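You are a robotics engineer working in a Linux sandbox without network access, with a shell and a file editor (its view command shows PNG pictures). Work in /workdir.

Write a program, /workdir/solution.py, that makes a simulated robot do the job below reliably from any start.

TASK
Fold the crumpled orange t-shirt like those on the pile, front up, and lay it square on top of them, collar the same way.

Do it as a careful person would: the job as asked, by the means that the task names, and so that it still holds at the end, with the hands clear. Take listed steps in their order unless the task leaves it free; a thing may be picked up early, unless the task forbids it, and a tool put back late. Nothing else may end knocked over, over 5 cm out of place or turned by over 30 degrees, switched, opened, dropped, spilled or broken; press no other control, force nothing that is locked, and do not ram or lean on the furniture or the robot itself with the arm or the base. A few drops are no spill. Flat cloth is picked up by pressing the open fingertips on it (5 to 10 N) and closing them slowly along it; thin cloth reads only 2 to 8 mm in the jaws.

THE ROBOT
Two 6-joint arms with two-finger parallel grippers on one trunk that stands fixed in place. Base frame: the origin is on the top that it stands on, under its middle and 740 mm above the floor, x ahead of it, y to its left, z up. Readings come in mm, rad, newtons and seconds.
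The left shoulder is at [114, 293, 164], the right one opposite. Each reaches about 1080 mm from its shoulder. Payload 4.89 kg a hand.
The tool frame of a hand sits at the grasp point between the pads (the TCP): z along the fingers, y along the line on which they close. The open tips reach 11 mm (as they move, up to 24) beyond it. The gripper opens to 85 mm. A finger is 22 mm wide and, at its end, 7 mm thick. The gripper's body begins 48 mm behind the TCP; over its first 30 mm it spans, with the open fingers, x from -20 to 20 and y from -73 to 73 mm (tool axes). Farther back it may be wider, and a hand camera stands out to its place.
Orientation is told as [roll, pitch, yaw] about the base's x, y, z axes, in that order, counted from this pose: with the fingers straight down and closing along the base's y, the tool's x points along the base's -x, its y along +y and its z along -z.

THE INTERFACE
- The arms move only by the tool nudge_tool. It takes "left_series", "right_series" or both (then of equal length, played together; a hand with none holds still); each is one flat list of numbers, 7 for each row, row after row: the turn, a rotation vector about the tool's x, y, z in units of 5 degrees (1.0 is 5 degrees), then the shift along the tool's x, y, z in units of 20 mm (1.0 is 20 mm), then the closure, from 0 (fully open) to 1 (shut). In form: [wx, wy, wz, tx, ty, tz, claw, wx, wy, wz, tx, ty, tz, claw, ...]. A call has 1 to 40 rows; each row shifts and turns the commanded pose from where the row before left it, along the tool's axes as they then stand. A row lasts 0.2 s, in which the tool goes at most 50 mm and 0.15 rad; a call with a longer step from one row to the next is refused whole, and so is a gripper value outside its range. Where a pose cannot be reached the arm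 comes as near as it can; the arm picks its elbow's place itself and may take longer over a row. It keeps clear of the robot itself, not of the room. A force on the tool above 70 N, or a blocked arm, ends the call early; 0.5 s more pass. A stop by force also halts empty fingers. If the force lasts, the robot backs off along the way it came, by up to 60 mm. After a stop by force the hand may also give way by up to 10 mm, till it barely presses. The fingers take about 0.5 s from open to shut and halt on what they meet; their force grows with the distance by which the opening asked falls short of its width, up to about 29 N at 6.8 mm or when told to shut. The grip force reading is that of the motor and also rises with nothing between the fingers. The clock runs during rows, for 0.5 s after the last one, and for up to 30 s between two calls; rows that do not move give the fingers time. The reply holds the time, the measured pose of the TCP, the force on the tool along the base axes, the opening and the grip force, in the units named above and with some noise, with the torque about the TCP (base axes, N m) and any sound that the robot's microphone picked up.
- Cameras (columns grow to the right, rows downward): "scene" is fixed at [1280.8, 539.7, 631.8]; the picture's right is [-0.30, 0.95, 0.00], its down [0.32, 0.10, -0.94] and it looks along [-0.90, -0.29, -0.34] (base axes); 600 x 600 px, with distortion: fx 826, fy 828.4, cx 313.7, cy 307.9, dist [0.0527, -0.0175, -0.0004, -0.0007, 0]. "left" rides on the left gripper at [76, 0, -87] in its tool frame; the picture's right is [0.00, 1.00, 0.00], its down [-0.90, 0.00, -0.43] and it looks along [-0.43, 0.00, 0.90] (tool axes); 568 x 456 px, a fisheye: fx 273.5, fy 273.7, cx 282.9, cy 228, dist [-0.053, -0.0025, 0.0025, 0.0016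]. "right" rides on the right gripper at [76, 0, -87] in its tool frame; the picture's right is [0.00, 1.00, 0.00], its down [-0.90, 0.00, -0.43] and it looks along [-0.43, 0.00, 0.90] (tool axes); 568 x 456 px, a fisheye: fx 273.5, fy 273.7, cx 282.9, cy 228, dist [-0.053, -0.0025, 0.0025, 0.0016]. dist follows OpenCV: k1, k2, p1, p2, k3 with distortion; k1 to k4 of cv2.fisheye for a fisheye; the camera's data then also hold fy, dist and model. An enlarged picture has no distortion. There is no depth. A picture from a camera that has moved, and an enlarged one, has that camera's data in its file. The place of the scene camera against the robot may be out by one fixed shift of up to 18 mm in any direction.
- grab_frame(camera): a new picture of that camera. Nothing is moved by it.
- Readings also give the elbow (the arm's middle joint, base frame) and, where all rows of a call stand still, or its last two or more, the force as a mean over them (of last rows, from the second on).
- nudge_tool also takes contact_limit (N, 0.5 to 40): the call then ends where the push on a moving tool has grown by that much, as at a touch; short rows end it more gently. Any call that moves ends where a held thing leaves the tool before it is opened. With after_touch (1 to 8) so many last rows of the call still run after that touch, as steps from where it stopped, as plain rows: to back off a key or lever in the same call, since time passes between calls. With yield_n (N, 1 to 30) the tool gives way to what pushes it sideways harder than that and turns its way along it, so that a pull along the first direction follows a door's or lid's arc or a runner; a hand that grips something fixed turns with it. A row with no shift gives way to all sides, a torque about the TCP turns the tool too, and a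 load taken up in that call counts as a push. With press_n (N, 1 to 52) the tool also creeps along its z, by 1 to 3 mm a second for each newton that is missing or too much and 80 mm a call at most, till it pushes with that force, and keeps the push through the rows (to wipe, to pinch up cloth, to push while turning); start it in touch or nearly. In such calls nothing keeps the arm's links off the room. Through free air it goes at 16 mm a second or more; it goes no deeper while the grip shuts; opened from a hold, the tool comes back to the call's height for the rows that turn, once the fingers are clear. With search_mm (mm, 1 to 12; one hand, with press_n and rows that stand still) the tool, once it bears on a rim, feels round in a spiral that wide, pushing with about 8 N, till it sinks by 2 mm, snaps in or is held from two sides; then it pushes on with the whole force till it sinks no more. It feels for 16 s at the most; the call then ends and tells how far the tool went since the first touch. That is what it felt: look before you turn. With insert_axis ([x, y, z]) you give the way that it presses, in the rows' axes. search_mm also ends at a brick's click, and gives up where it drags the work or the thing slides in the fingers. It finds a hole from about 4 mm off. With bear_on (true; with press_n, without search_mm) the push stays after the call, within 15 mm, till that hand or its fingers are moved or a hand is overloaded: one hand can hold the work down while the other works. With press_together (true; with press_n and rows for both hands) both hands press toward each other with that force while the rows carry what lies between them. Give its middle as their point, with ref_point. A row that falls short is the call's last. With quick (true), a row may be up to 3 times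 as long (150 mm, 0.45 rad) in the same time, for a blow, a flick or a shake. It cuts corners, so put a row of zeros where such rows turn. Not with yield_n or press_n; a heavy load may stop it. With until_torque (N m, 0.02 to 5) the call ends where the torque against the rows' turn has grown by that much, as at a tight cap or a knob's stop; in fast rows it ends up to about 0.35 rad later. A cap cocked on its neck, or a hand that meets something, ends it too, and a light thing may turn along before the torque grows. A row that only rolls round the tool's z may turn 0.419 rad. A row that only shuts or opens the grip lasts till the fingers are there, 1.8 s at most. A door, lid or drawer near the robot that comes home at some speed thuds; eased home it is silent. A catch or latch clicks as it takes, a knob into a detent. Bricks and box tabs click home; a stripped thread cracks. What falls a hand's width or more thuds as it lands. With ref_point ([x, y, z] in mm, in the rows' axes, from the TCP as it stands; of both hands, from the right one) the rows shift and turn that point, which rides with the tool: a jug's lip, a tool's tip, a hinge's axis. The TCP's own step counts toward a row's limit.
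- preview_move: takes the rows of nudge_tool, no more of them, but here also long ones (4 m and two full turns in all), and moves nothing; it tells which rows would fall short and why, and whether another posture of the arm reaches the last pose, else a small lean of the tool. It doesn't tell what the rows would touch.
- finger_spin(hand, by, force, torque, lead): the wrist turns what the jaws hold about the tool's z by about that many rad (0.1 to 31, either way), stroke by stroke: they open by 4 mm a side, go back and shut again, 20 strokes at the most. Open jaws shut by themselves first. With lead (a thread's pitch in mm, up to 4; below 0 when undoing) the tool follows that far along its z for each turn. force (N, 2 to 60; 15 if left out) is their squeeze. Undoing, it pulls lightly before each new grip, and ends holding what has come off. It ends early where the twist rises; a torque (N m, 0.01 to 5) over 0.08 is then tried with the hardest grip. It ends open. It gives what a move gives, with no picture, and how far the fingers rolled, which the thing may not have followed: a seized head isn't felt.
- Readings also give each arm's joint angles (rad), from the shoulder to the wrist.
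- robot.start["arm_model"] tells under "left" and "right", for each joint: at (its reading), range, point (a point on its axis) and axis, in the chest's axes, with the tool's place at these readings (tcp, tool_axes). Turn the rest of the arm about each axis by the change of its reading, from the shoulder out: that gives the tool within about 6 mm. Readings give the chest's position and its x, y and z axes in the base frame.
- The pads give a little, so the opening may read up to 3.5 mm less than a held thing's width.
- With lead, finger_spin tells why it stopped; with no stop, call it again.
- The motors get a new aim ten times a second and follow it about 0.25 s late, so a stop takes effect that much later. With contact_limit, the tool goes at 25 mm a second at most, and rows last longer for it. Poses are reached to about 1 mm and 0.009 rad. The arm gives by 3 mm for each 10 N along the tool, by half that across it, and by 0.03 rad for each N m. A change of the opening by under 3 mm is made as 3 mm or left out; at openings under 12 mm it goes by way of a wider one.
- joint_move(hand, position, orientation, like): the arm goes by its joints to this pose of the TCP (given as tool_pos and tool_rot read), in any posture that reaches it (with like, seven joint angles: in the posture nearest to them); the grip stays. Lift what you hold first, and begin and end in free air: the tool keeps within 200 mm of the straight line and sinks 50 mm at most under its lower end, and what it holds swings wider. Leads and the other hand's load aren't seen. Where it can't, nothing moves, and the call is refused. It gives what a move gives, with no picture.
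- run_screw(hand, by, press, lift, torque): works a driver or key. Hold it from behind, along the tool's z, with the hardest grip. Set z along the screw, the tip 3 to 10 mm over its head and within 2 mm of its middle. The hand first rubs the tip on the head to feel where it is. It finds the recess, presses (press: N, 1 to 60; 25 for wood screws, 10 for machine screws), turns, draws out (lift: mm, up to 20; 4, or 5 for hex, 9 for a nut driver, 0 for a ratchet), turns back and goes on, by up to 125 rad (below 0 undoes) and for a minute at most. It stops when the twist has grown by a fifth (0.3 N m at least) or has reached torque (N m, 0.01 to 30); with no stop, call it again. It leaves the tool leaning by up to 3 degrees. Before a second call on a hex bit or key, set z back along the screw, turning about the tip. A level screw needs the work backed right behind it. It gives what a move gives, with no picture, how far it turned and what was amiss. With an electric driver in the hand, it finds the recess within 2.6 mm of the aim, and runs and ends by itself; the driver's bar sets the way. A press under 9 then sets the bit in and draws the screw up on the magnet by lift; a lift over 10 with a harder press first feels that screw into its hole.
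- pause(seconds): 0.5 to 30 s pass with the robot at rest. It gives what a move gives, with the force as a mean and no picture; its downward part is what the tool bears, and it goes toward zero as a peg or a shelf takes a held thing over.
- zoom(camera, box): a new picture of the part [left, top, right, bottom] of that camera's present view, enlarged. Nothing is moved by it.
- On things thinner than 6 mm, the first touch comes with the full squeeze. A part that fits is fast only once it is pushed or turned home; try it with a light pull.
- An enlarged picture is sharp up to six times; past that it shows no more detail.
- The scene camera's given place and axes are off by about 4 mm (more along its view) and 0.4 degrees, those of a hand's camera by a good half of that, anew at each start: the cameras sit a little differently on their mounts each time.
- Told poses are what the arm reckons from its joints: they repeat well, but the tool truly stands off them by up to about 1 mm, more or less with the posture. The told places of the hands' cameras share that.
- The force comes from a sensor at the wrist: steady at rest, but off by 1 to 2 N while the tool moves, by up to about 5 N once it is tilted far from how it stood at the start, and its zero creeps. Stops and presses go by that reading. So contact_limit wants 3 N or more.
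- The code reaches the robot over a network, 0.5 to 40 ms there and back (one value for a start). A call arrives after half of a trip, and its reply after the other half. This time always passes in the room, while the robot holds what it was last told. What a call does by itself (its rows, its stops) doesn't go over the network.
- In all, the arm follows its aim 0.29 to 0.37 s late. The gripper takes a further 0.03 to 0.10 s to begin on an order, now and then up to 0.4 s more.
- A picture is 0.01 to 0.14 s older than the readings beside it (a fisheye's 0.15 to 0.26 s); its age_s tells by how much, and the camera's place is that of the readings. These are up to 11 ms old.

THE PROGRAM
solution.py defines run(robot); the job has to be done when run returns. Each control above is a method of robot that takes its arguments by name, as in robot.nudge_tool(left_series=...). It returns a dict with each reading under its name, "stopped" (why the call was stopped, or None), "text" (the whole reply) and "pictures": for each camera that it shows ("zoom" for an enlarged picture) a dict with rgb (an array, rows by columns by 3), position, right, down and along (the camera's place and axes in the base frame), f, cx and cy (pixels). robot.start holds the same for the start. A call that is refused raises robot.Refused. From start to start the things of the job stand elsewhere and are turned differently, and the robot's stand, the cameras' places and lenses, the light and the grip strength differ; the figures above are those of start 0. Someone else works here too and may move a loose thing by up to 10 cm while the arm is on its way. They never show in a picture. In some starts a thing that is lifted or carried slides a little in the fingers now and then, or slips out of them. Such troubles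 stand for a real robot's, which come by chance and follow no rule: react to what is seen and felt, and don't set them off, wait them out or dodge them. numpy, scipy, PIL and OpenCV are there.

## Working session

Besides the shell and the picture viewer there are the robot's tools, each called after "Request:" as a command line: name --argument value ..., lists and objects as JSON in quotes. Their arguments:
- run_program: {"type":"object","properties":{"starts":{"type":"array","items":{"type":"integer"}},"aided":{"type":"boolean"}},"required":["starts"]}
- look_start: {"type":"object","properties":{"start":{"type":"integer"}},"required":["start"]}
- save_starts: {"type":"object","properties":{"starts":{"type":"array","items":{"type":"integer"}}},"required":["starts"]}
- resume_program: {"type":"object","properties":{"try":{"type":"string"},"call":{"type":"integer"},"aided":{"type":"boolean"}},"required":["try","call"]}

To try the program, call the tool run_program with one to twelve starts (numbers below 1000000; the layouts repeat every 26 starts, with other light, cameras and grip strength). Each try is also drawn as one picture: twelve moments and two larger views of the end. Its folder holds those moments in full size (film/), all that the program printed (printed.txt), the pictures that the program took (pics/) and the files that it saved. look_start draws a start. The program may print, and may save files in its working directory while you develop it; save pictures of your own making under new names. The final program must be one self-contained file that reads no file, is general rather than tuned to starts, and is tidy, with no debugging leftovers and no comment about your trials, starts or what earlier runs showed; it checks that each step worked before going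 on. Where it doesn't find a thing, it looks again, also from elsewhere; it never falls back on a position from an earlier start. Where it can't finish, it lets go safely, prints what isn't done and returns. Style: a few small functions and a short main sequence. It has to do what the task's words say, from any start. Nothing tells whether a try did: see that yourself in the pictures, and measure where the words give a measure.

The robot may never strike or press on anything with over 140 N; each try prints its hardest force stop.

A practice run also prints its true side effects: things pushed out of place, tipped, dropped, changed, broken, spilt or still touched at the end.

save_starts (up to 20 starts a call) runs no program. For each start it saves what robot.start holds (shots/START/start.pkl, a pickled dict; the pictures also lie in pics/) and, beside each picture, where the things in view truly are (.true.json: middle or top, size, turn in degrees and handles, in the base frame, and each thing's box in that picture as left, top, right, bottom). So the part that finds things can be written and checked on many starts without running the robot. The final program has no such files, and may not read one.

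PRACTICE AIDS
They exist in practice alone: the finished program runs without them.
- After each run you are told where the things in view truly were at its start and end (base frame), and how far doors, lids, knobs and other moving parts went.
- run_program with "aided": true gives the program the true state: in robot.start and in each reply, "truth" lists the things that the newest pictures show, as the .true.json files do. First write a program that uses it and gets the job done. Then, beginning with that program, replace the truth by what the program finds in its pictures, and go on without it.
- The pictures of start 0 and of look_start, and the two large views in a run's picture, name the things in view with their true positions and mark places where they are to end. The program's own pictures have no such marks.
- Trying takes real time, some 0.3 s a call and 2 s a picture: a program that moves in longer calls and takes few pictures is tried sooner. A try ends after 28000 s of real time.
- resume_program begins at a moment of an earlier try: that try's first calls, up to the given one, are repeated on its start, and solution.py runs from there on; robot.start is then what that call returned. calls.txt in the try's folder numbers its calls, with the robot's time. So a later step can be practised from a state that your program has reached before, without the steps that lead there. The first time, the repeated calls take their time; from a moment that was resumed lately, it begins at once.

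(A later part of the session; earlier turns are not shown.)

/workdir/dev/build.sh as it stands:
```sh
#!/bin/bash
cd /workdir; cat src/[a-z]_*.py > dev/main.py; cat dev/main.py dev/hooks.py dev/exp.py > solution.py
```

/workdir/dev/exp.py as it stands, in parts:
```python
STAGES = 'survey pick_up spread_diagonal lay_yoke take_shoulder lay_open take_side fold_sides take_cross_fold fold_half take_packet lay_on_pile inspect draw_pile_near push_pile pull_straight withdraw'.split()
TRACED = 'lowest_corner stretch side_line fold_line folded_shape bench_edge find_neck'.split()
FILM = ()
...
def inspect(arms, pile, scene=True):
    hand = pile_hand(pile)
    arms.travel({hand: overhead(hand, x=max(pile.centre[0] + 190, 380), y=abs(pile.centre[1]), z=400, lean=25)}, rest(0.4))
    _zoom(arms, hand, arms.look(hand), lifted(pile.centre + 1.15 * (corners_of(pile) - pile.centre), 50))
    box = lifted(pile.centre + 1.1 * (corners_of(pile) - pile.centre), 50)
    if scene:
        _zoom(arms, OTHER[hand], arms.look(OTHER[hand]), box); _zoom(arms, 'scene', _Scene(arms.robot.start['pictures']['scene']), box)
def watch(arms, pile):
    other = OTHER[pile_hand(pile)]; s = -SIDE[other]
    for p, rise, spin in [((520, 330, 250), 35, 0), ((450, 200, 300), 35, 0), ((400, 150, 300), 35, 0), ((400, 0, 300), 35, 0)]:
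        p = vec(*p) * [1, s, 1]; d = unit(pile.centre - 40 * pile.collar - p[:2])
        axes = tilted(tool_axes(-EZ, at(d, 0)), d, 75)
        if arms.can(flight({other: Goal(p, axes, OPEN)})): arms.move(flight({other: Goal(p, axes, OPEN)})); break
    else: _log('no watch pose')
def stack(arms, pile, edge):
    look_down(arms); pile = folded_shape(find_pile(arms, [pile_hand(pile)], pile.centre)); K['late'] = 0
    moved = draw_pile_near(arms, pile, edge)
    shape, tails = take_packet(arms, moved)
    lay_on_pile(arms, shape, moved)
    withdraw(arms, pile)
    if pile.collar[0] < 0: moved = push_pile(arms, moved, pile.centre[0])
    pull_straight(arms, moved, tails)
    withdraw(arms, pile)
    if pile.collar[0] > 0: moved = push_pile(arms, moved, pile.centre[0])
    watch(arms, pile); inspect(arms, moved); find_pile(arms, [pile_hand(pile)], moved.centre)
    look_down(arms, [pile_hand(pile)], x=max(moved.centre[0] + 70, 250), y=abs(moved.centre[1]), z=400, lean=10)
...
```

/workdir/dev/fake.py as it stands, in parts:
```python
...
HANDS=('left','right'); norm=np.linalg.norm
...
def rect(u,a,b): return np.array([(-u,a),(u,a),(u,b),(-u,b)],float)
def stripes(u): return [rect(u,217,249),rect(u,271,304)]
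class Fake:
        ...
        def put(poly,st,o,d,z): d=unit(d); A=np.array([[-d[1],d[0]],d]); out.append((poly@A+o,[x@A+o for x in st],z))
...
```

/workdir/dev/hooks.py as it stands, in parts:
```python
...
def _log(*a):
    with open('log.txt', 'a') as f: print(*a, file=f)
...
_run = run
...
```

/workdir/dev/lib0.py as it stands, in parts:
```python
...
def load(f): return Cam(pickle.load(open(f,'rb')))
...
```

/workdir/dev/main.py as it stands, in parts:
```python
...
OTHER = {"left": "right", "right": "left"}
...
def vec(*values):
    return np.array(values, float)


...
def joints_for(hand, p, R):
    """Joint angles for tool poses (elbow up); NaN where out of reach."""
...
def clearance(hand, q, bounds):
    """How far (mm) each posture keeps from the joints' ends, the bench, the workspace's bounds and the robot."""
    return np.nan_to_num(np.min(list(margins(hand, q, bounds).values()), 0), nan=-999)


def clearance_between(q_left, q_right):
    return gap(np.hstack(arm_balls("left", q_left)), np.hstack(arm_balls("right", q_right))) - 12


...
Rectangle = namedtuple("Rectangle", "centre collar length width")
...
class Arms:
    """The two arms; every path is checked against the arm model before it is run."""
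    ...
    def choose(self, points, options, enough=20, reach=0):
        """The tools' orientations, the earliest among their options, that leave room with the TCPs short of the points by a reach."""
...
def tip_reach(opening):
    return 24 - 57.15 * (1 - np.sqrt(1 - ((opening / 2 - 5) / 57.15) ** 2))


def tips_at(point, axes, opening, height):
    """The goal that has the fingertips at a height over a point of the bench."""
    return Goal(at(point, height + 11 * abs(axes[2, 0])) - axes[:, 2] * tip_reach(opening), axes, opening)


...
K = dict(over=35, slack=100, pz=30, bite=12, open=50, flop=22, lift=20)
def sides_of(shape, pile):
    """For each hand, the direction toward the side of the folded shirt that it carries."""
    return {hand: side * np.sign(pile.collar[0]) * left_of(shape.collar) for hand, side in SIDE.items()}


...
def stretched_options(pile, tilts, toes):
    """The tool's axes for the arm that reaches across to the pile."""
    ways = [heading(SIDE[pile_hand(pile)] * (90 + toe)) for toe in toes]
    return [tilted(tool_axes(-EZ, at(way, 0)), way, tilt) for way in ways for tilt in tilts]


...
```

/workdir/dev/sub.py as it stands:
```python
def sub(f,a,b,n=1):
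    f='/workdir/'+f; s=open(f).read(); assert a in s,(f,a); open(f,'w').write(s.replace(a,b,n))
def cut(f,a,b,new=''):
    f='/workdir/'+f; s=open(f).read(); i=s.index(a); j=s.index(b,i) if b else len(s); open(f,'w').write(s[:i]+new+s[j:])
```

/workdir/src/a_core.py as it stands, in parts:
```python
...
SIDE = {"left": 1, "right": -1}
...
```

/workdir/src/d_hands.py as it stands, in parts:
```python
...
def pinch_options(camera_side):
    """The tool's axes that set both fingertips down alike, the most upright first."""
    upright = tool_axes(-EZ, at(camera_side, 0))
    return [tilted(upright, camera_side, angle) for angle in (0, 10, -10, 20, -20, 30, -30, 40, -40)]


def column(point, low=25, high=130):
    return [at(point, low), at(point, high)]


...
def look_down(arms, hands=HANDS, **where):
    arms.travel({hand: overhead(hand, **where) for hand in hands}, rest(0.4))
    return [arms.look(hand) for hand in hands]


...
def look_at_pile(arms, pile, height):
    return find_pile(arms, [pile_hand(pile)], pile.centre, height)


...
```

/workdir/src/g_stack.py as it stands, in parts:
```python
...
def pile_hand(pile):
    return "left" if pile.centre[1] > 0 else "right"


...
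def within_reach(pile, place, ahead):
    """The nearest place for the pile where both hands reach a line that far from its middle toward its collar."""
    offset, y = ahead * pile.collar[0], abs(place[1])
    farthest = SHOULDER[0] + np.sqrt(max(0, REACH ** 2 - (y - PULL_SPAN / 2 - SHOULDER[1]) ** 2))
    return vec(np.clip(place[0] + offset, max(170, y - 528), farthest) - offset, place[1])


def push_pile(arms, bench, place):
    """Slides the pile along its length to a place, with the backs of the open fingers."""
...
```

```bash
cd /workdir && cat src/f_fold.py src/g_stack.py
```

```text
# ---------------------------------------------------------------- folding

SHIRT_LENGTH, STRIPE_LENGTH, NECK_WIDTH = 670, 300, 150
INNER_CREASE = 120


def line_end(shirt, through, direction):
    return end_of(shirt.points, through, direction, 3) - 21 * direction


def side_line(shirt, collar_hand):
    """The ends of a line just inside the side that lies flat."""
    hem = shirt.points[np.argmax(shirt.points @ [1, -SIDE[collar_hand]])]
    body = shirt.points[shirt.points[:, 0] < hem[0] + 40]
    corners = {collar_hand: body[np.argmax(body @ [1, SIDE[collar_hand] / 2])], OTHER[collar_hand]: hem}
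    ends = {hand: line_end(shirt, corners[hand] - vec(30, 0), vec(0, side)) for hand, side in SIDE.items()}
    require(shirt.area > 120000 and norm(ends["left"] - ends["right"]) > 480, "the shirt does not lie open")
    return ends


def fold_line(shirt, collar_hand, width):
    """The ends of the outer lengthwise fold, which lies square to the stripes; None unless the front is up and flat."""
    if len(shirt.stripes) < 600:
        return None
    stripes = shirt.stripes[shirt.stripes[:, 0] > shirt.stripes[:, 0].max() - 150]
    along = square_to(stripes, vec(0, 1))
    out, down = -left_of(along), -SIDE[collar_hand] * along
    through = out * (np.percentile(stripes @ out, 99) + 3 - (STRIPE_LENGTH - width) / 2) + along * (stripes @ along).mean()
    hem = end_of(shirt.points, through + 10 * out, down, 3) - end_of(shirt.points, through - 60 * out, down, 3)
    down = -SIDE[collar_hand] * unit(along + left_of(unit(hem)))
    shoulder = shirt.points[abs((shirt.points - through) @ out + (width - NECK_WIDTH) / 2) < 25]
    neck_tip = shoulder[np.argsort(shoulder @ down)[:8]].mean(0)
    ends = {collar_hand: line_end(shirt, neck_tip + out * (width - NECK_WIDTH) / 2, -down),
            OTHER[collar_hand]: line_end(shirt, through, down)}
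    return ends if norm(ends["left"] - ends["right"]) > 565 else None


@insistent
def take_side(arms, collar_hand, width):
    """Pinches both ends of the first fold, or else of the free side, and tells whether it was the fold."""
    shirt = find_shirt(arms, 5)
    fold = fold_line(shirt, collar_hand, width)
    ends = fold or side_line(shirt, collar_hand)
    pinch(arms, ends, {hand: pinch_options(unit(ends[hand] - ends[OTHER[hand]])) for hand in HANDS})
    return fold is not None


def turn_front_up(arms, collar_hand, edge, width):
    """Turns the shirt over from side to side until it is held by its first fold, front up."""
    span = lift_side(arms, 490)
    for _ in range(4):
        lay_open(arms, edge, span)
        at_fold = take_side(arms, collar_hand, width)
        span = lift_side(arms, arms.span() + 15)
        if at_fold:
            return
    raise Setback("the shirt's front does not show")


def fold_sides(arms, width):
    """Lays the hanging shirt down in a zigzag, with both sides under it."""
    span, inner = arms.span() - 3, INNER_CREASE
    arms.move(Leg(held_out(arms, inner + 270, width + 270, span)), Leg(held_out(arms, inner + 120, width + 120, span, 35, -10), 35),
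              Leg(held_out(arms, inner, width, span, 60, -15), 35), Leg(held_out(arms, inner + 100, width - 80, span, 45, -10), 35),
              Leg(held_out(arms, inner + width, 32, span, 40), 35))
    release(arms, HANDS)


def checked_shape(patch, length, width):
    shape = folded_shape(patch)
    require(abs(shape.length - length) < 0.06 * length and abs(shape.width - width) < 20
            and patch.area > 0.82 * shape.length * shape.width, "a fold did not come out square")
    return shape


@insistent
def take_cross_fold(arms, collar_hand, edge, pile):
    """Pinches both ends of the cross fold, and tells the direction toward the collar."""
    strip = find_shirt(arms, 15)
    shape = checked_shape(strip, SHIRT_LENGTH, pile.width)
    along = shape.collar * np.sign(shape.collar[1])
    up, out = SIDE[collar_hand] * along, -left_of(along)
    middle = shape.centre + up * (shape.length / 2 - pile.length + 4)
    # A slight slant of the fold keeps the hem's half from peeping out at the outer side.
    out = unit(out + up * (0.023 - 0.37 * square_to(strip.stripes, up) @ out))
    ends = {hand: end_of(strip.points, middle, way) - 30 * way for hand, way in ((collar_hand, out), (OTHER[collar_hand], -out))}
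    ends[collar_hand][0] = min(ends[collar_hand][0], edge - 12)
    pinch(arms, ends, dict.fromkeys(HANDS, pinch_options(-out)))
    return up


def fold_half(arms, up):
    """Rolls the cross fold up over the collar and back, which lays the hem's half under the front."""
    start = {hand: arms.pose(hand) for hand in HANDS}

    def leg(ahead, z, lean, step):
        return Leg(arms.fitted({hand: Goal(at(pose.position[:2] + (ahead - 105) * up, z), tilted(pose.axes, up, lean))
                                for hand, pose in start.items()}), step)

    arms.move(leg(45, 130, 0, 38), leg(260, 177, -5, 45), leg(400, K["roll"], 10, 45), leg(180, K["roll"] - 55, 25, 85), leg(70, 140, 20, 55),
              leg(10, 36, 0, 40), leg(-5, 34, 0, 25))
    release(arms, HANDS)


# ---------------------------------------------------------------- stacking

PILE_HEIGHT = 39
STRIPES_MIDDLE, STRIPES_DEPTH = 260, 87
REACH = 1082
K = dict(flap=85, brink=28, bite=10, flop=20, lift=22, roll=305)
PLEAT = 84
PULL_SPAN = 232


def sides_of(shape, pile):
    """For each hand, the direction toward the side of the folded shirt that it carries."""
    return {hand: side * np.sign(pile.collar[0]) * left_of(shape.collar) for hand, side in SIDE.items()}


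def pile_hand(pile):
    return "left" if pile.centre[1] > 0 else "right"


def stretched_options(pile, tilts, toes):
    """The tool's axes for the arm that reaches across to the pile."""
    ways = [heading(SIDE[pile_hand(pile)] * (90 + toe)) for toe in toes]
    return [tilted(tool_axes(-EZ, at(way, 0)), way, tilt) for way in ways for tilt in tilts]


def within_reach(pile, place, ahead):
    """The nearest place for the pile where both hands reach a line that far from its middle toward its collar."""
    offset, y = ahead * pile.collar[0], abs(place[1])
    farthest = SHOULDER[0] + np.sqrt(max(0, REACH ** 2 - (y - PULL_SPAN / 2 - SHOULDER[1]) ** 2))
    return vec(np.clip(place[0] + offset, max(170, y - 528), farthest) - offset, place[1])


def push_pile(arms, bench, place):
    """Slides the pile along its length to a place, with the backs of the open fingers."""
    pile, hand, across = bench.pile, pile_hand(bench.pile), left_of(bench.pile.collar)
    ahead, aside = [pile.collar, across] @ (place - pile.centre)
    if abs(ahead) < 15:
        return
    way = np.sign(ahead) * pile.collar
    course = way + np.clip(aside / abs(ahead), -0.14, 0.14) * across
    touch = pile.centre - (pile.length / 2 + 12) * course
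    start, end = touch - 45 * way, touch + abs(ahead) * course
    axes = arms.choose({hand: column(start) + column(end)}, {hand: pinch_options(-way) + pinch_options(way)})[hand]

    def tips(point, height):
        return {hand: tips_at(point, axes, OPEN, height)}

    arms.travel(tips(start, 160), Leg(tips(start, 60)), Leg(tips(start, 8), 26), Leg(tips(end, 8), 18),
                Leg(tips(end - 15 * way, 12)), Leg(tips(end - 15 * way, 150)))
    bench.pile = pile._replace(centre=pile.centre + abs(ahead) * course)


def draw_pile_near(arms, bench):
    """Slides the pile to where both hands reach its collar."""
    pile = bench.pile = locate_pile(arms, bench.pile)
    place = vec(pile.centre[0], np.clip(pile.centre[1], -708, 708))
    for ahead in (K["flop"] - pile.length / 2, pile.length / 2 - K["brink"]):
        place = within_reach(pile, place, ahead)
    place[0] = min(place[0] + 4, bench.edge - 40)
    push_pile(arms, bench, place)
    bench.pile = locate_pile(arms, bench.pile)
    require(abs(bench.pile.centre[0] - place[0]) < 25, "the pile did not slide")


@insistent
def take_packet(arms, pile):
    """Pinches all layers at both sides of the chest; tells the folded shirt's rectangle and how far each side goes on below the stripes."""
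    packet = find_shirt(arms, 10)
    shape = checked_shape(packet, pile.length + 5, pile.width + 5)
    middle = shape.centre + (shape.length / 2 - K["flap"] - PLEAT / 2) * shape.collar
    sides, points, tails = sides_of(shape, pile), {}, {}
    for hand, side in sides.items():
        points[hand] = end_of(packet.points, middle, side) - (38 - 5 * side[0]) * side
        line = shape.centre + 110 * side
        stripes = packet.stripes[abs((packet.stripes - line) @ side) < 20].mean(0)
        tails[hand] = (stripes - end_of(packet.points, line, -shape.collar)) @ shape.collar - STRIPES_DEPTH / 2
    pinch(arms, points, dict.fromkeys(HANDS, pinch_options(sides[pile_hand(pile)])), PLEAT, 5)
    return shape, tails


def carried(arms, pile, middle, z, collar, span, pitch=0):
    """Goals that hold the folded shirt level. The fingers lean toward its collar, and toe in where an arm has to stretch."""
    sides, near = sides_of(pile._replace(collar=collar), pile), pile_hand(pile)
    tips = {hand: at(middle + side * span / 2, z) for hand, side in sides.items()}
    upright = tool_axes(-EZ, at(sides[near], 0))
    options = dict.fromkeys(HANDS, [tilted(upright, collar, pitch + more) for more in (0, 15, -15, 30)] + pinch_options(sides[near]))
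    options[OTHER[near]] = options[near] + stretched_options(pile, [70], range(-10, 61, 2))
    axes = arms.choose(tips, options, 14, tip_reach(SHUT))
    return {hand: Goal(tips[hand] - tip_reach(SHUT) * axes[hand][:, 2], axes[hand]) for hand in HANDS}


def let_go_over_pile(arms, pile):
    """Lets go, and brings the arm that reached across back to its own side."""
    film(arms, pile)
    release(arms, HANDS, 60, 20, 40)
    hand = OTHER[pile_hand(pile)]
    arms.travel({hand: overhead(hand, x=450, y=0)})


def lay_on_pile(arms, shape, pile):
    """Carries the hanging shirt over the pile and lays it down with its collar hanging over the pile's."""
    tips = [(arms.position(hand) + tip_reach(SHUT) * arms.axes(hand)[:, 2])[:2] for hand in HANDS]
    grip, span, drop = np.mean(tips, 0), norm(tips[0] - tips[1]) - 3, shape.length - K["flap"] - PLEAT
    brink = pile.length / 2 - K["brink"]
    last = within_reach(pile, pile.centre, brink) + brink * pile.collar
    last += 5 * left_of(shape.collar)[0] * left_of(pile.collar) + 6 * sides_of(pile, pile)[pile_hand(pile)]

    def over_pile(short, z, step):
        return flight(carried(arms, pile, last - short * pile.collar, PILE_HEIGHT + z, pile.collar, span, 40 - short / 4), step)

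    arms.move(Leg(carried(arms, pile, grip - 35 * shape.collar, 115, shape.collar, span), 35),
              Leg(carried(arms, pile, grip - 110 * shape.collar, drop + 70, shape.collar, span), 45),
              Leg(carried(arms, pile, vec(370, 0.15 * last[1]), drop + 100, unit(shape.collar + pile.collar), span), 50),
              Leg(carried(arms, pile, vec(440, 0.45 * last[1]), drop + 100, pile.collar, span), 60),
              flight(carried(arms, pile, vec(420, 0.8 * last[1]), drop + 100, pile.collar, span), 60),
              over_pile(160, drop + 35, 35), rest(0.6))
    require(all(map(arms.holds, HANDS)), "the shirt slipped out of a hand")
    arms.move(over_pile(110, drop - 35, 35), over_pile(55, 115, 35), over_pile(20, 100, 30), over_pile(0, 88, 25), over_pile(0, 42, 25))
    let_go_over_pile(arms, pile)


def pile_under(top, pile):
    """The pile's rectangle, told from the end of it that still shows."""
    back, across = -pile.collar, left_of(pile.collar)
    inside = end_of(top.points, pile.centre, back, 60) - 35 * back
    middle = (end_of(top.points, inside, across) + end_of(top.points, inside, -across)) / 2
    left, right = (end_of(top.points, middle + offset * across, back) for offset in (100, -100))
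    collar = left_of(unit(right - left))
    found = pile._replace(centre=(left + right) / 2 + pile.length / 2 * collar, collar=collar)
    require(norm(found.centre - pile.centre) < 35 and collar @ pile.collar > 0.98, "the pile's end does not show")
    return found


@insistent
def pull_straight(arms, bench, tails):
    """Draws the cross fold to the pile's end, which brings the collar up and takes out the pleat that the shirt was carried by."""
    top = look_at_pile(arms, bench.pile, PILE_HEIGHT + 6)
    pile = bench.pile = pile_under(top, bench.pile)
    near, sides, back = pile_hand(pile), sides_of(pile, pile), -pile.collar
    stripes = top.stripes[(top.stripes - pile.centre) @ back < 12]
    require(len(stripes) > 1000, "the shirt's stripes do not show on the pile")
    middle = pile.centre + np.percentile((stripes - pile.centre) @ sides[near], [2, 98]).mean() * sides[near]
    starts = {hand: end_of(stripes, middle + PULL_SPAN / 2 * side, back) + (tails[hand] - K["bite"]) * back for hand, side in sides.items()}
    ends = {hand: pile.centre + PULL_SPAN / 2 * side + (pile.length / 2 - K["flop"]) * back for hand, side in sides.items()}
    options = {near: pinch_options(-sides[near]), OTHER[near]: stretched_options(pile, (50, 60, 70), sorted(range(-9, 61, 3), key=abs))}
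    pinch(arms, starts, options, 50, PILE_HEIGHT + 4)
    options[near] += [tilted(axes, -EX, lean) for axes in options[near] for lean in (20, 40, 55)]

    def leg(part, height, step):
        points = {hand: at(starts[hand] + part * (ends[hand] - starts[hand]), PILE_HEIGHT + height) for hand in HANDS}
        alike = {hand: sorted(options[hand], key=lambda axes: -np.sum(axes * arms.axes(hand))) for hand in HANDS}
        axes = arms.choose(points, alike, 10, tip_reach(SHUT))
        return Leg({hand: tips_at(points[hand], axes[hand], SHUT, points[hand][2]) for hand in HANDS}, step)

    arms.move(leg(0.15, K["lift"], 20), leg(0.5, K["lift"], 20), leg(0.88, K["lift"], 20), leg(1, 10, 12))
    let_go_over_pile(arms, pile)


def check_stack(arms, pile):
    """Makes sure that the shirt's outline and stripes lie where the pile's do."""
    top = look_at_pile(arms, pile, PILE_HEIGHT + 10)
    frame = np.column_stack([pile.collar, left_of(pile.collar)])
    overhang = (abs((top.outline - pile.centre) @ frame) - vec(pile.length, pile.width) / 2).max(0)
    stripes = (top.stripes - pile.centre) @ frame
    require(len(stripes) > 2000, "the shirt's stripes do not show on the pile")
    corners = vec(pile.length / 2 - STRIPES_MIDDLE, 0) + np.outer([-0.5, 0.5], [STRIPES_DEPTH, pile.width])
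    misfit = np.percentile(stripes, [0.5, 99.5], axis=0) - corners
    return overhang, misfit


def film(arms, pile):
    pass


def stack(arms, bench):
    draw_pile_near(arms, bench)
    shape, tails = take_packet(arms, bench.pile)
    lay_on_pile(arms, shape, bench.pile)
    push_pile(arms, bench, within_reach(bench.pile, within_reach(bench.pile, bench.home, 30), K["flop"] - bench.pile.length / 2))
    pull_straight(arms, bench, tails)
    check_stack(arms, bench.pile)


# ---------------------------------------------------------------- the job

def fold_and_stack(arms, bench):
    hand = spread_diagonal(arms, keep_one_hold(arms) or pick_up(arms, bench), bench.edge)
    lay_yoke(arms, hand, bench.edge)
    take_shoulder(arms, hand)
    turn_front_up(arms, hand, bench.edge, bench.pile.width)
    fold_sides(arms, bench.pile.width + 3)
    fold_half(arms, take_cross_fold(arms, hand, bench.edge, bench.pile))
    stack(arms, bench)


def run(robot):
    arms = Arms(robot)
    bench = survey(arms)
    for attempt in range(K.get("attempts", 3)):
        try:
            fold_and_stack(arms, bench)
            break
        except Setback as trouble:
            print("Starting again:", trouble)
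            if arms.state["time"] > K.get("late", 90):
                return
    push_pile(arms, bench, bench.home)
    finish(arms, bench)
```

```bash
cd /workdir && cat dev/fake.py
```

```text
"""kinematic stand-in with crude pictures, for checking that the program's moves pass the guards"""
import sys,os,pickle,json,importlib; sys.path.insert(0,'/workdir/dev'); sys.path.insert(0,'/workdir')
import numpy as np, cv2
from scipy.spatial.transform import Rotation as Rot
from lib0 import Cam,unit,vec,R0
HANDS=('left','right'); norm=np.linalg.norm
def edge_of(k):
    k%=26; return 685 if k in(11,23) else 315 if k==4 else 365 if k==19 else 410 if k in(0,6,8,12,14,15,18,22,25) else 465
HALF=np.array([(0,19),(30,17),(55,10),(77,0),(90,15),(211,58),(370,170),(285,290),(237,280),(237,672)],float); SH=np.vstack([HALF,HALF[:0:-1]*[-1,1]])
def rect(u,a,b): return np.array([(-u,a),(u,a),(u,b),(-u,b)],float)
def stripes(u): return [rect(u,217,249),rect(u,271,304)]
class Fake:
    Refused=ValueError
    def __init__(s,k,S):
        j=k if os.path.exists(f'/workdir/shots/{k}') else k%26
        s.start=pickle.load(open(f'/workdir/shots/{j}/start.pkl','rb')); s.heap=json.load(open(f'/workdir/shots/{j}/pics/000_scene.true.json'))['things'][0]
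        s.st=dict(s.start); s.st['text']=''; s.S=S; s.E=edge_of(k); s.Y=724 if k%26 in(0,6,8,12,14,15,18,22,25,1) else 674; s.Y=-654 if s.E>600 else s.Y; s.px=133 if s.E>600 else s.E-201; s.laid=False; s.rays={}; s.last=None; s.stage=None; s.lays=0; s.opened=0; s.collar='right'; s.rng=np.random.default_rng(k); s.off=s.rng.uniform([50,-35,675],[110,35,752])
    def pose(s,h): return np.array(s.st[h+'_tool_pos']),Rot.from_euler('xyz',s.st[h+'_tool_rot']).as_matrix()@R0
    def sync(s):
        if s.stage!=s.S._spy.stage: s.stage=s.S._spy.stage; s.opened=0; s.lays+=s.stage=='lay_open'; s.laid|=s.stage=='lay_on_pile'
    def nudge_tool(s,**a):
        s.sync(); st=s.st=dict(s.st); hs=[h for h in HANDS if h+'_series' in a]; rows={h:np.reshape(a[h+'_series'],(-1,7)) for h in hs}; n=len(rows[hs[0]]); assert n<=40
        lim=(150,.45) if a.get('quick') else (50,.15)
        for i in range(n):
            if 'contact_limit' in a and len(hs)==2 and norm(s.pose('left')[0]-s.pose('right')[0])>{'spread_diagonal':785}.get(s.stage,630): break
            for h in hs:
                p,R=s.pose(h); r=rows[h][i]
                assert norm(r[3:6])*20<=lim[0] and norm(np.radians(r[:3]*5))<=lim[1] and 0<=r[6]<=1,r
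                p=p+R@r[3:6]*20; R=R@Rot.from_rotvec(np.radians(r[:3]*5)).as_matrix()
                if s.stage=='push_pile' and p[2]<40: s.px=max(s.px,p[0]+211) if p[0]<s.px else min(s.px,p[0]-196)
                if s.stage=='pull_straight' and p[2]<80: s.laid=False
                if st[h+'_width']==4 and r[6]<.9: s.opened+=1
                st[h+'_tool_pos']=p; st[h+'_tool_rot']=Rot.from_matrix(R@R0).as_euler('xyz'); st[h+'_width']=round(max(4,85*(1-r[6])),1)
        st['time']=round(st['time']+n*.2+.6,1)
        return st
    def zoom(s,**a): return {'pictures':{'zoom':s.start['pictures']['scene']}}
    def pause(s,seconds): s.st['time']+=seconds; return s.st
    def shapes(s):
        E=min(s.E,480); out=[]
        def put(poly,st,o,d,z): d=unit(d); A=np.array([[-d[1],d[0]],d]); out.append((poly@A+o,[x@A+o for x in st],z))
        d=vec(1 if s.E<600 else -1,.02); o=vec(s.px,s.Y)-177*d
        put(rect(140,0,355),stripes(141),o,d,33)
        if s.laid: put(rect(140,0,275),[x-[0,80] for x in stripes(141)],o-s.S.K['over']*d,d,50)
        g=s.stage
        inner=s.S.INNER_CREASE+8; sh=105
        if g in('survey','pick_up') and max(s.pose(h)[0][2] for h in HANDS)<800: out.append((np.array(s.heap['corners'])[:,:2],[],5))
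        t=1 if s.collar=='left' else -1
        if g=='take_shoulder': put(SH,stripes(145),vec(235,40*t),vec(.91,-.42*t),5)
        if g=='take_side': put(np.maximum(SH,[-20,-99])*[t,1],[np.maximum(x,[30,-99])*[t,1] for x in stripes(150)]*(s.lays>(t>0)),vec(min(E,465)-257,340*t),vec(0,-t),5)
        if g=='take_cross_fold': put(rect(141,0,665),stripes(142),vec(inner+141,t*350),vec(0.01,-t),15)
        elif g=='take_packet': put(np.clip(SH,[-141,0],[141,346]),stripes(142),vec(inner+141,t*(330-sh)),vec(0.01,-t),20)
        return out
    def grab_frame(s,camera):
        s.sync(); d=dict(s.start['pictures'][camera])
        if camera=='scene': return {'pictures':{camera:d}}
        p,R=s.pose(camera); d.update(position=p+R@vec(76,0,-87),right=R[:,1],down=R@unit([-.9,0,-.43]),along=R@unit([-.43,0,.9]))
        c=Cam(d)
        if camera not in s.rays: s.rays[camera]=c.ray(np.dstack(np.indices(d['rgb'].shape[:2])[::-1]))@c.A.T
        v=s.rays[camera]@c.A; im=np.zeros(v.shape,np.uint8)+150
        def on(z): return (c.p+v*((z-c.p[2])/np.minimum(v[...,2:],-1e-3)))[...,:2]
        if s.E<600: im[on(0)[...,0]<s.E]=180
        for poly,st,z in s.shapes():
            T=np.zeros((2400,2400),np.uint8); cv2.fillPoly(T,[(poly+1200).astype(np.int32)],1)
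            for x in st: cv2.fillPoly(T,[(x+1200).astype(np.int32)],2)
            m=cv2.remap(T,np.clip(on(z)+1200,-5,3000).astype(np.float32),None,cv2.INTER_NEAREST); im[m==1]=(220,115,68); im[m==2]=210
        for h in HANDS:
            q=s.pose(h)[0]
            if q[2]>800:
                for t in np.arange(0,400,6.):
                    s.collar=h; z=s.pose(h)[1][:,2]*[1,1,0]; P=q-z*s.off[0]*(1-t/500)+np.cross(z,[0,0,1])*s.off[1]+vec(0,0,t-s.off[2]); cv2.circle(im,tuple(c.project(P).astype(int).tolist()),int((4+min(t*.5,60))*273/norm(P-c.p)),(150,75,45),-1)
        d['rgb']=im; return {'pictures':{camera:d}}
if __name__=='__main__':
    import solution
    for k in sys.argv[1:]:
        importlib.reload(solution)
        d=f'/tmp/f_start{k}'; os.system(f'rm -rf {d}; mkdir -p {d}'); os.chdir(d); r=Fake(int(k),solution); solution.run(r)
        L=open('log.txt').read().split('\n'); print(k,r.E,r.stage,L[-2],*[l for l in L if '!!' in l or ('Error' in l)][:3])
```

```bash
cd /workdir && python - <<'EOF'
s=open('dev/exp.py').read()
i=s.index('def stack(arms, pile, edge):')
s=s[:i]+'''_stack = stack
def stack(arms, bench):
    K['late'] = 0
    try: _stack(arms, bench)
    except Setback:
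        if _spy.stage in ('pull_straight', 'check_stack') and not any(map(arms.holds, HANDS)): finish(arms, bench)
        raise
def finish(arms, bench):
    pile = bench.pile
    watch(arms, pile); inspect(arms, pile); look_at_pile(arms, pile, 45)
    look_down(arms, [pile_hand(pile)], x=max(pile.centre[0] + 70, 250), y=abs(pile.centre[1]), z=400, lean=10)
def experiment(robot, k):
    order = [2, 3, 5, 13, 16, 21, 23, 24, 6, 14, 15, 11]
    n = order.index(k) if k in order else k
    K.update(flap=(80, 95)[n % 2], roll=(305, 322)[n // 2 % 2]); _log('variant', K)
    _run(robot)
'''
s=s.replace("pull_straight withdraw'","pull_straight check_stack finish'").replace("bench_edge find_neck'","bench_edge find_neck pile_under'")
open('dev/exp.py','w').write(s)
s=open('dev/fake.py').read()
s=s.replace("p[0]+211","p[0]+189").replace("p[0]-196","p[0]-189")
s=s.replace("if s.laid: put(rect(140,0,275),[x-[0,80] for x in stripes(141)],o-s.S.K['over']*d,d,50)","if s.laid: put(rect(140,0,275),[x-[0,80] for x in stripes(141)],o-85*d,d,50)")
open('dev/fake.py','w').write(s)
EOF
bash dev/build.sh && time python dev/fake.py 2 3 6 23 11 1 4 19
```

```text
2 465 inspect END 165.0
3 465 inspect END 165.4
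6 410 inspect END 167.2
Starting again: an arm has no room for a move
23 685 draw_pile_near END 126.6   !! an arm has no room for a move ('right', 'foot', -26, '17/30', array([   3.1, -654.1,   19.7]), array([-2.2, -0.3,  2.8,  2.6,  1.7, -2.2])) ('between', np.float64(197.87623401039548))
Starting again: an arm has no room for a move
11 685 draw_pile_near END 107.6   !! an arm has no room for a move ('right', 'foot', -26, '17/30', array([   3.1, -654.1,   19.7]), array([-2.2, -0.3,  2.8,  2.6,  1.7, -2.2])) ('between', np.float64(225.40337000901548))
1 465 inspect END 171.6
Starting again: an arm has no room for a move
4 315 inspect END 152.8   !! a place is out of reach   !! a place is out of reach   !! a place is out of reach
Starting again: an arm has no room for a move
19 365 draw_pile_near END 106.2   !! an arm has no room for a move ('left', 'foot', -2, '19/28', array([ 65.3, 673. ,  18. ]), array([-2.1, -0.3,  2.8,  2.5,  1.6, -2.1])) ('between', np.float64(150.1984348672005))
real	0m37.407s
user	0m36.675s
sys	0m1.449s
```

```bash
cd /workdir && grep -n "def push_pile" -A22 old/src023/g_stack.py; cat /tmp/f_start4/log.txt | grep -v "^  #" | tail -40
```

```text
24:def push_pile(arms, pile, x):
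25-    """Slides the pile along its length until its middle is at an x, and tells how it then lies."""
26-    hand, distance = pile_hand(pile), x - pile.centre[0]
27-    way = pile.collar * np.sign(pile.collar[0] * distance)
28-    touch = pile.centre - (pile.length / 2 + (34 if way @ pile.collar > 0 else 18)) * way
29-    start, end = touch - 35 * way, touch + abs(distance) * way
30-    axes = arms.choose({hand: column(start) + column(end)}, {hand: pinch_options(-way) + pinch_options(way)})[hand]
31-
32-    def tips(point, height):
33-        return {hand: tips_at(point, axes, OPEN, height)}
34-
35-    arms.travel(tips(start, 160), Leg(tips(start, 60)), Leg(tips(start, 8), 26), Leg(tips(end, 8), 18),
36-                Leg(tips(end - 15 * way, 12)), Leg(tips(end - 15 * way, 150)))
37-    return pile._replace(centre=pile.centre + abs(distance) * way)
38-
39-
40-def draw_pile_near(arms, pile, edge):
41-    """Slides the pile to where both hands reach along all of it."""
42-    x = min((330 if pile.collar[0] > 0 else 273 + K["over"]) + (abs(pile.centre[1]) - 675) / 2, edge - 60)
43-    moved = folded_shape(find_pile(arms, [pile_hand(pile)], push_pile(arms, pile, x).centre))
44-    require(abs(moved.centre[0] - x) < 25, "the pile did not slide")
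45-    return moved
46-
  stretch -> 786.7
  spread_diagonal -> right
== lay_yoke
== take_shoulder
  find_neck -> (([250., -32.]), np.int64(-156), (1.0))
  stretch -> 631.4
== lay_open
== take_side
  fold_line -> {'right': ([ 197.7, -287. ]), 'left': ([204.3, 311. ])}
  take_side -> True
  stretch -> 634.2
== fold_sides
== take_cross_fold
  folded_shape -> Rectangle(centre=([271.8, -17.9]), collar=([0., 1.]), length=666.5, width=284.3)
  fill 0.9838338509695482
  take_cross_fold -> [-0. -1.]
== fold_half
== draw_pile_near
  folded_shape -> Rectangle(centre=([114. , 673.5]), collar=([-1., -0.]), length=357.9, width=282.8)
== push_pile
  folded_shape -> Rectangle(centre=([269.8, 673.5]), collar=([-1., -0.]), length=356.8, width=282.8)
== take_packet
  folded_shape -> Rectangle(centre=([268.3, -52.2]), collar=([-0., -1.]), length=345.9, width=288.6)
  fill 0.9224408611244564
  take_packet -> (Rectangle(centre=([268.3, -52.2]), collar=([-0., -1.]), length=345.9, width=288.6), {'left': (40.9), 'right': (37.9)})
== lay_on_pile
== push_pile
== pull_straight
  pile_under -> Rectangle(centre=([197.8, 673.1]), collar=([-1., -0.]), length=356.8, width=282.8)
  !! a place is out of reach
  !! a place is out of reach
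  !! a place is out of reach
  !! a place is out of reach
  !! a place is out of reach
  !! a place is out of reach
  !! a place is out of reach
  !! an arm has no room for a move ('left', 'foot', 13, '12/13', array([189.3, 779.7,  71.2]), array([-1.6, -0. ,  2.7,  3.2,  1.6,  0. ])) ('right', 'joint', 2, '8/13', array([208.5, 548.3, 142.3]), array([1. , 1.4, 0.2, 1.6, 0.3, 1.6])) ('between', np.float64(-34.613308337080184))
== finish
== inspect
END 152.8
```

```bash
cd /workdir && python - <<'EOF'
import sys; sys.path.insert(0,'dev')
from sub import *
sub('src/g_stack.py','def within_reach(pile, place, ahead):','def within_reach(pile, place, ahead, nearest=170):')
sub('src/g_stack.py','max(170, y - 528)','max(nearest, y - 528)')
sub('src/g_stack.py','within_reach(bench.pile, bench.home, 30)','within_reach(bench.pile, bench.home, 30, 196)')
sub('src/g_stack.py','if abs(ahead) < 15:','if abs(ahead) < 22:')
sub('src/g_stack.py','{hand: column(start) + column(end)}, {hand: pinch_options(-way) + pinch_options(way)})[hand]','{hand: [*map(column, np.linspace(start, end, 5))]}, {hand: pinch_options(-way) + pinch_options(way)})[hand]')
EOF
bash dev/build.sh && time python dev/fake.py 6 23 11 4 19; python - <<'EOF'
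import json
for k in (11,23,19,4):
    t=json.load(open(f'/workdir/shots/{k}/pics/000_scene.true.json'))['things']
    print(k,[(x['name'],x.get('top') or x.get('middle'),x.get('size')) for x in t if 'orange' not in x['name']])
EOF
```

```text
6 410 inspect END 167.2
Starting again: an arm has no room for a move
23 685 draw_pile_near END 126.6   !! an arm has no room for a move ('right', 'foot', -14, '25/31', array([ 122.6, -654.4,   19.7]), array([-2.1, -0.4,  2.8,  2.3,  1.4, -2.1])) ('between', np.float64(177.08964623493063))
Starting again: an arm has no room for a move
11 685 draw_pile_near END 107.6   !! an arm has no room for a move ('right', 'foot', -14, '25/31', array([ 122.6, -654.4,   19.7]), array([-2.1, -0.4,  2.8,  2.3,  1.4, -2.1])) ('between', np.float64(203.26733676906304))
Starting again: an arm has no room for a move
4 315 inspect END 152.4   !! a place is out of reach   !! a place is out of reach   !! a place is out of reach
Starting again: an arm has no room for a move
19 365 inspect END 152.8   !! a place is out of reach   !! a place is out of reach   !! a place is out of reach
11 [('lunch box lid', None, None), ('lunch box', None, [210.0, 138.0, 43.0])]
23 [('lunch box lid', None, None)]
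19 []
4 []
real	0m23.383s
user	0m22.868s
sys	0m1.056s
```

```bash
cd /workdir && grep "no room" /tmp/f_start{4,19}/log.txt; grep -B6 "out of reach" /tmp/f_start19/log.txt | head -12; ls runs | tail -30; for d in runs/*start11* ; do echo $d; grep -h -A8 "== push_pile" $d/log.txt | head -20; grep -h "survey ->" $d/log.txt; done
```

```text
/tmp/f_start4/log.txt:  !! an arm has no room for a move ('left', 'foot', 27, '12/13', array([215.3, 779.7,  71.2]), array([-1.5,  0. ,  2.7,  3.2,  1.6,  0.1])) ('right', 'joint', 26, '8/13', array([234. , 547.5, 142.3]), array([1. , 1.4, 0.2, 1.7, 0.3, 1.6])) ('between', np.float64(-11.135088917670288))
/tmp/f_start19/log.txt:  !! an arm has no room for a move ('left', 'foot', 27, '12/13', array([217.2, 779.3,  71.2]), array([-1.5,  0. ,  2.7,  3.2,  1.6,  0.1])) ('right', 'joint', 28, '8/13', array([234.1, 547.1, 142.3]), array([1. , 1.4, 0.2, 1.7, 0.3, 1.6])) ('between', np.float64(-11.118313106477004))
== push_pile
  #71 mv33 t=144.4 r=4 L[432 674 160] F[0. 0. 0.] w85.0  
== pull_straight
  #72 mv12 t=147.4 r=4 L[366 673 440] F[0. 0. 0.] w85.0  
  #73 p21 left
  pile_under -> Rectangle(centre=([224.2, 675.8]), collar=([-1., -0.]), length=357.8, width=282.9)
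  !! a place is out of reach
  !! a place is out of reach
  !! a place is out of reach
  !! a place is out of reach
  !! a place is out of reach
020_start6
020_start7
020_start8
021_start0
021_start1
021_start6
022_start1
022_start1006
022_start1008
022_start1013
022_start1014
022_start12
022_start17
022_start26
022_start27
022_start7
022_start8
022_start9
023_start1
023_start1006
023_start1008
023_start1013
023_start11
023_start12
023_start17
023_start19
023_start26
023_start7
023_start8
023_start9
runs/003_start11
runs/008_start11
runs/011_start11
  survey -> (Rectangle(centre=([ 138.3, -675.8]), collar=([1., 0.]), length=368.5, width=282.3), 420)
runs/017_start11
  survey -> (Rectangle(centre=([ 137.9, -676.7]), collar=([1., 0.]), length=366.3, width=282.3), 430)
runs/018_start11
  survey -> (Rectangle(centre=([ 138.9, -677.1]), collar=([1., 0.]), length=368.5, width=282.5), 430)
runs/019_start11
  survey -> (Rectangle(centre=([ 139.3, -677.7]), collar=([1., 0.]), length=368.5, width=282.3), 430)
runs/023_start11
  survey -> (Rectangle(centre=([ 138. , -677.2]), collar=([1., 0.]), length=367.1, width=282.4), 430)
grep: runs/003_start11/log.txt: No such file or directory
grep: runs/008_start11/log.txt: No such file or directory
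grep: runs/008_start11/log.txt: No such file or directory
```

```bash
cd /workdir && python - <<'EOF'
import json
for k in (11,23,19,4,0):
    t=json.load(open(f'/workdir/shots/{k}/pics/000_scene.true.json'))
    print(k,json.dumps(t)[:1500])
EOF
```

```text
11 {"time_s": 0.0, "things": [{"name": "orange t-shirt", "centre": [187.0, -9.0, 41.0], "corners": [[59.0, -65.0, 12.0], [188.0, -160.0, 11.0], [297.0, 13.0, 10.0], [135.0, 125.0, 19.0]], "top_z": 126.0, "own_corners": [[149.0, -10.0, 2.0], [96.0, -87.0, 2.0], [218.0, -59.0, 1.0], [65.0, 78.0, 1.0]], "lies_open": 0.14, "neck": [197.0, -11.0, 3.0], "box": [168, 348, 296, 441]}, {"name": "lunch box lid", "centre": [552.0, 390.0, 67.0], "handles": [[484.0, 375.0, 51.0]], "moves": "turns", "axis": [-0.21, 0.98, 0.0], "pivot": [624.0, 405.0, 45.0], "now": -0.0, "shut_open": [0.0, 105.0], "box": [210, 324, 282, 346]}, {"name": "lunch box", "centre": [555.0, 390.0, 22.0], "size": [210.0, 138.0, 43.0], "yaw": -78.0, "tilt": 0, "foot_top_z": [0.0, 43.0], "box": [210, 339, 277, 357]}]}
23 {"time_s": 0.0, "things": [{"name": "orange t-shirt", "centre": [189.0, 17.0, 41.0], "corners": [[50.0, 12.0, 12.0], [135.0, -125.0, 11.0], [299.0, -4.0, 10.0], [115.0, 176.0, 10.0]], "top_z": 125.0, "own_corners": [[154.0, 30.0, 2.0], [75.0, -23.0, 2.0], [200.0, -41.0, 1.0], [107.0, 142.0, 1.0]], "lies_open": 0.14, "neck": [197.0, 11.0, 3.0], "box": [164, 338, 271, 433]}, {"name": "lunch box lid", "centre": [552.0, 390.0, 67.0], "handles": [[484.0, 375.0, 51.0]], "moves": "turns", "axis": [-0.21, 0.98, 0.0], "pivot": [624.0, 405.0, 45.0], "now": -0.0, "shut_open": [0.0, 105.0], "box": [215, 295, 274, 322]}]}
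19 {"time_s": 0.0, "things": [{"name": "orange t-shirt", "centre": [158.0, -2.0, 41.0], "corners": [[287.0, -53.0, 12.0], [265.0, 106.0, 11.0], [65.0, 62.0, 10.0], [160.0, -177.0, 10.0]], "top_z": 125.0, "own_corners": [[184.0, -28.0, 2.0], [277.0, -11.0, 2.0], [171.0, 56.0, 1.0], [181.0, -149.0, 1.0]], "lies_open": 0.14, "neck": [152.0, 8.0, 3.0], "box": [190, 358, 367, 550]}]}
4 {"time_s": 0.0, "things": [{"name": "orange t-shirt", "centre": [155.0, 52.0, 41.0], "corners": [[294.0, 47.0, 12.0], [220.0, 189.0, 11.0], [41.0, 62.0, 2.0], [217.0, -112.0, 10.0]], "top_z": 125.0, "own_corners": [[189.0, 37.0, 2.0], [271.0, 83.0, 2.0], [148.0, 111.0, 1.0], [227.0, -79.0, 1.0]], "lies_open": 0.14, "neck": [147.0, 59.0, 3.0], "box": [98, 353, 278, 496]}]}
0 {"time_s": 0.0, "things": [{"name": "orange t-shirt", "centre": [235.0, 122.0, 41.0], "corners": [[374.0, 124.0, 12.0], [292.0, 263.0, 11.0], [120.0, 127.0, 2.0], [304.0, -39.0, 10.0]], "top_z": 125.0, "own_corners": [[269.0, 109.0, 2.0], [349.0, 159.0, 2.0], [225.0, 181.0, 1.0], [313.0, -5.0, 1.0]], "lies_open": 0.14, "neck": [226.0, 129.0, 3.0], "box": [158, 345, 357, 482]}]}
```

```bash
cd /workdir && cat > /tmp/t1.py <<'EOF'
import sys; sys.path.insert(0,'/workdir/dev'); sys.path.insert(0,'/workdir')
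import pickle, numpy as np
from main import *
class R: start=pickle.load(open('/workdir/shots/0/start.pkl','rb'))
a=Arms(R); a.bounds=[-255,900]
for y in (654,674,700,724):
  for x in (200,215,230,245,260,280):
    pile=Rectangle(vec(x,y),vec(-1,0),357,282); near='left'; sides=sides_of(pile,pile)
    pts={h:pile.centre+116*s for h,s in sides.items()}
    options = {near: pinch_options(-sides[near]), OTHER[near]: stretched_options(pile, (50, 60, 70), sorted(range(-9, 61, 3), key=abs))}
    ax=a.choose({h:column(p,53,130) for h,p in pts.items()},options,reach=tip_reach(50))
    out=[]
    for z in (48,68,125):
        G={h:tips_at(pts[h],ax[h],50,z) for h in HANDS}; Q={h:joints_for(h,G[h].position,G[h].axes) for h in HANDS}
        out.append([round(float(clearance(h,Q[h],a.bounds)[0])) for h in HANDS]+[round(float(clearance_between(Q['left'],Q['right'])[0]))])
    print(y,x,out,[np.round(ax[h][:,2],2) for h in HANDS])
EOF
python /tmp/t1.py
```

```text
654 200 [[45, 30, -3], [56, 30, -18], [83, 30, -41]] [array([ 0.  ,  0.34, -0.94]), array([-0.81,  0.47, -0.34])]
654 215 [[8, 30, 9], [18, 30, -4], [53, 30, -23]] [array([ 0.  ,  0.5 , -0.87]), array([-0.81,  0.47, -0.34])]
654 230 [[18, 31, 22], [27, 31, 11], [60, 12, -5]] [array([ 0.  ,  0.5 , -0.87]), array([-0.81,  0.47, -0.34])]
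654 245 [[28, 30, 31], [36, 30, 22], [68, 30, 8]] [array([ 0.  ,  0.5 , -0.87]), array([-0.79,  0.51, -0.34])]
654 260 [[77, 30, 45], [80, 30, 35], [80, 21, 23]] [array([ 0.  ,  0.34, -0.94]), array([-0.79,  0.51, -0.34])]
654 280 [[80, 85, 25], [80, 104, 25], [80, 105, 24]] [array([ 0.  ,  0.34, -0.94]), array([-0.51,  0.57, -0.64])]
674 200 [[17, 50, -8], [26, 47, -17], [60, 23, -29]] [array([ 0.  ,  0.5 , -0.87]), array([-0.73,  0.47, -0.5 ])]
674 215 [[26, 30, 15], [34, 30, 3], [67, 30, -14]] [array([ 0.  ,  0.5 , -0.87]), array([-0.79,  0.51, -0.34])]
674 230 [[35, 31, 24], [43, 31, 13], [74, 31, -2]] [array([ 0.  ,  0.5 , -0.87]), array([-0.76,  0.55, -0.34])]
674 245 [[44, 31, 30], [52, 31, 28], [80, 31, 15]] [array([ 0.  ,  0.5 , -0.87]), array([-0.76,  0.55, -0.34])]
674 260 [[82, 45, 36], [82, 43, 28], [82, 20, 20]] [array([ 0.  ,  0.17, -0.98]), array([-0.67,  0.55, -0.5 ])]
674 280 [[80, 85, 24], [80, 94, 24], [80, 99, 21]] [array([ 0.  ,  0.34, -0.94]), array([-0.31,  0.7 , -0.64])]
700 200 [[83, 63, -5], [83, 60, -6], [83, 34, -10]] [array([ 0.  ,  0.34, -0.94]), array([-0.54,  0.54, -0.64])]
700 215 [[82, 44, 4], [82, 39, 3], [82, 4, -1]] [array([ 0.  ,  0.34, -0.94]), array([-0.54,  0.54, -0.64])]
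700 230 [[82, 58, 10], [82, 55, 12], [82, 29, 8]] [array([ 0.  ,  0.34, -0.94]), array([-0.51,  0.57, -0.64])]
700 245 [[81, 36, 35], [81, 36, 27], [81, 22, 19]] [array([ 0.  ,  0.34, -0.94]), array([-0.61,  0.61, -0.5 ])]
700 260 [[83, 77, 23], [83, 75, 26], [83, 56, 24]] [array([ 0.,  0., -1.]), array([-0.45,  0.62, -0.64])]
700 280 [[83, 38, 21], [83, 58, 20], [83, 90, 23]] [array([ 0.,  0., -1.]), array([-0.27,  0.82, -0.5 ])]
724 200 [[83, 17, 4], [83, 20, 1], [83, 9, 5]] [array([ 0.  ,  0.34, -0.94]), array([-0.58,  0.64, -0.5 ])]
724 215 [[82, 28, 10], [82, 36, 7], [82, 30, 12]] [array([ 0.  ,  0.34, -0.94]), array([-0.55,  0.67, -0.5 ])]
724 230 [[82, 35, 17], [82, 45, 14], [82, 44, 19]] [array([ 0.  ,  0.17, -0.98]), array([-0.51,  0.7 , -0.5 ])]
724 245 [[83, 41, 24], [83, 51, 20], [83, 54, 24]] [array([ 0.,  0., -1.]), array([-0.47,  0.73, -0.5 ])]
724 260 [[83, 44, 24], [83, 63, 20], [83, 79, 21]] [array([ 0.,  0., -1.]), array([-0.39,  0.77, -0.5 ])]
724 280 [[83, 39, 27], [83, 59, 22], [83, 81, 21]] [array([ 0.,  0., -1.]), array([-0.31,  0.81, -0.5 ])]
```

```bash
cd /workdir && python - <<'EOF'
import sys; sys.path.insert(0,'dev')
from sub import *
sub('src/g_stack.py','def within_reach(pile, place, ahead, nearest=170):','def within_reach(pile, place, ahead):')
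sub('src/g_stack.py','max(nearest, y - 528)','max(170, y - 528)')
sub('src/g_stack.py','''    push_pile(arms, bench, within_reach(bench.pile, within_reach(bench.pile, bench.home, 30, 196), K["flop"] - bench.pile.length / 2))
''','''    place = vec(max(bench.home[0], np.interp(abs(bench.home[1]), [674, 724], [260, 226])), bench.home[1])
    push_pile(arms, bench, within_reach(bench.pile, place, K["flop"] - bench.pile.length / 2))
''')
sub('src/g_stack.py','''    touch = pile.centre - (pile.length / 2 + 12) * course
''','''    touch = pile.centre - (pile.length / 2 + 12) * course
    touch[1] = SIDE[hand] * max(abs(touch[1]), 677 if touch[0] < 150 else 0)
''')
EOF
bash dev/build.sh && time python dev/fake.py 6 23 11 4 19 2 1
```

```text
6 410 inspect END 167.2
Starting again: an arm has no room for a move
23 685 take_packet END 143.4   !! an arm has no room for a move ('left', 'joint', -5, '12/32', array([330. , -72.5, 305. ]), array([0.9, 0.2, 1.5, 1.7, 1.8, 3.1])) ('right', 'joint', 72, '28/32', array([ 314. , -768.5,  279.6]), array([-1.3, -0.2,  1.9,  1.7,  1.6, -2.8])) ('between', np.float64(15.657437027322928))
11 685 inspect END 169.0   !! a place is out of reach
4 315 inspect END 167.8
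19 365 inspect END 174.8
2 465 inspect END 165.0
1 465 inspect END 171.6
real	0m39.459s
user	0m38.786s
sys	0m1.451s
```

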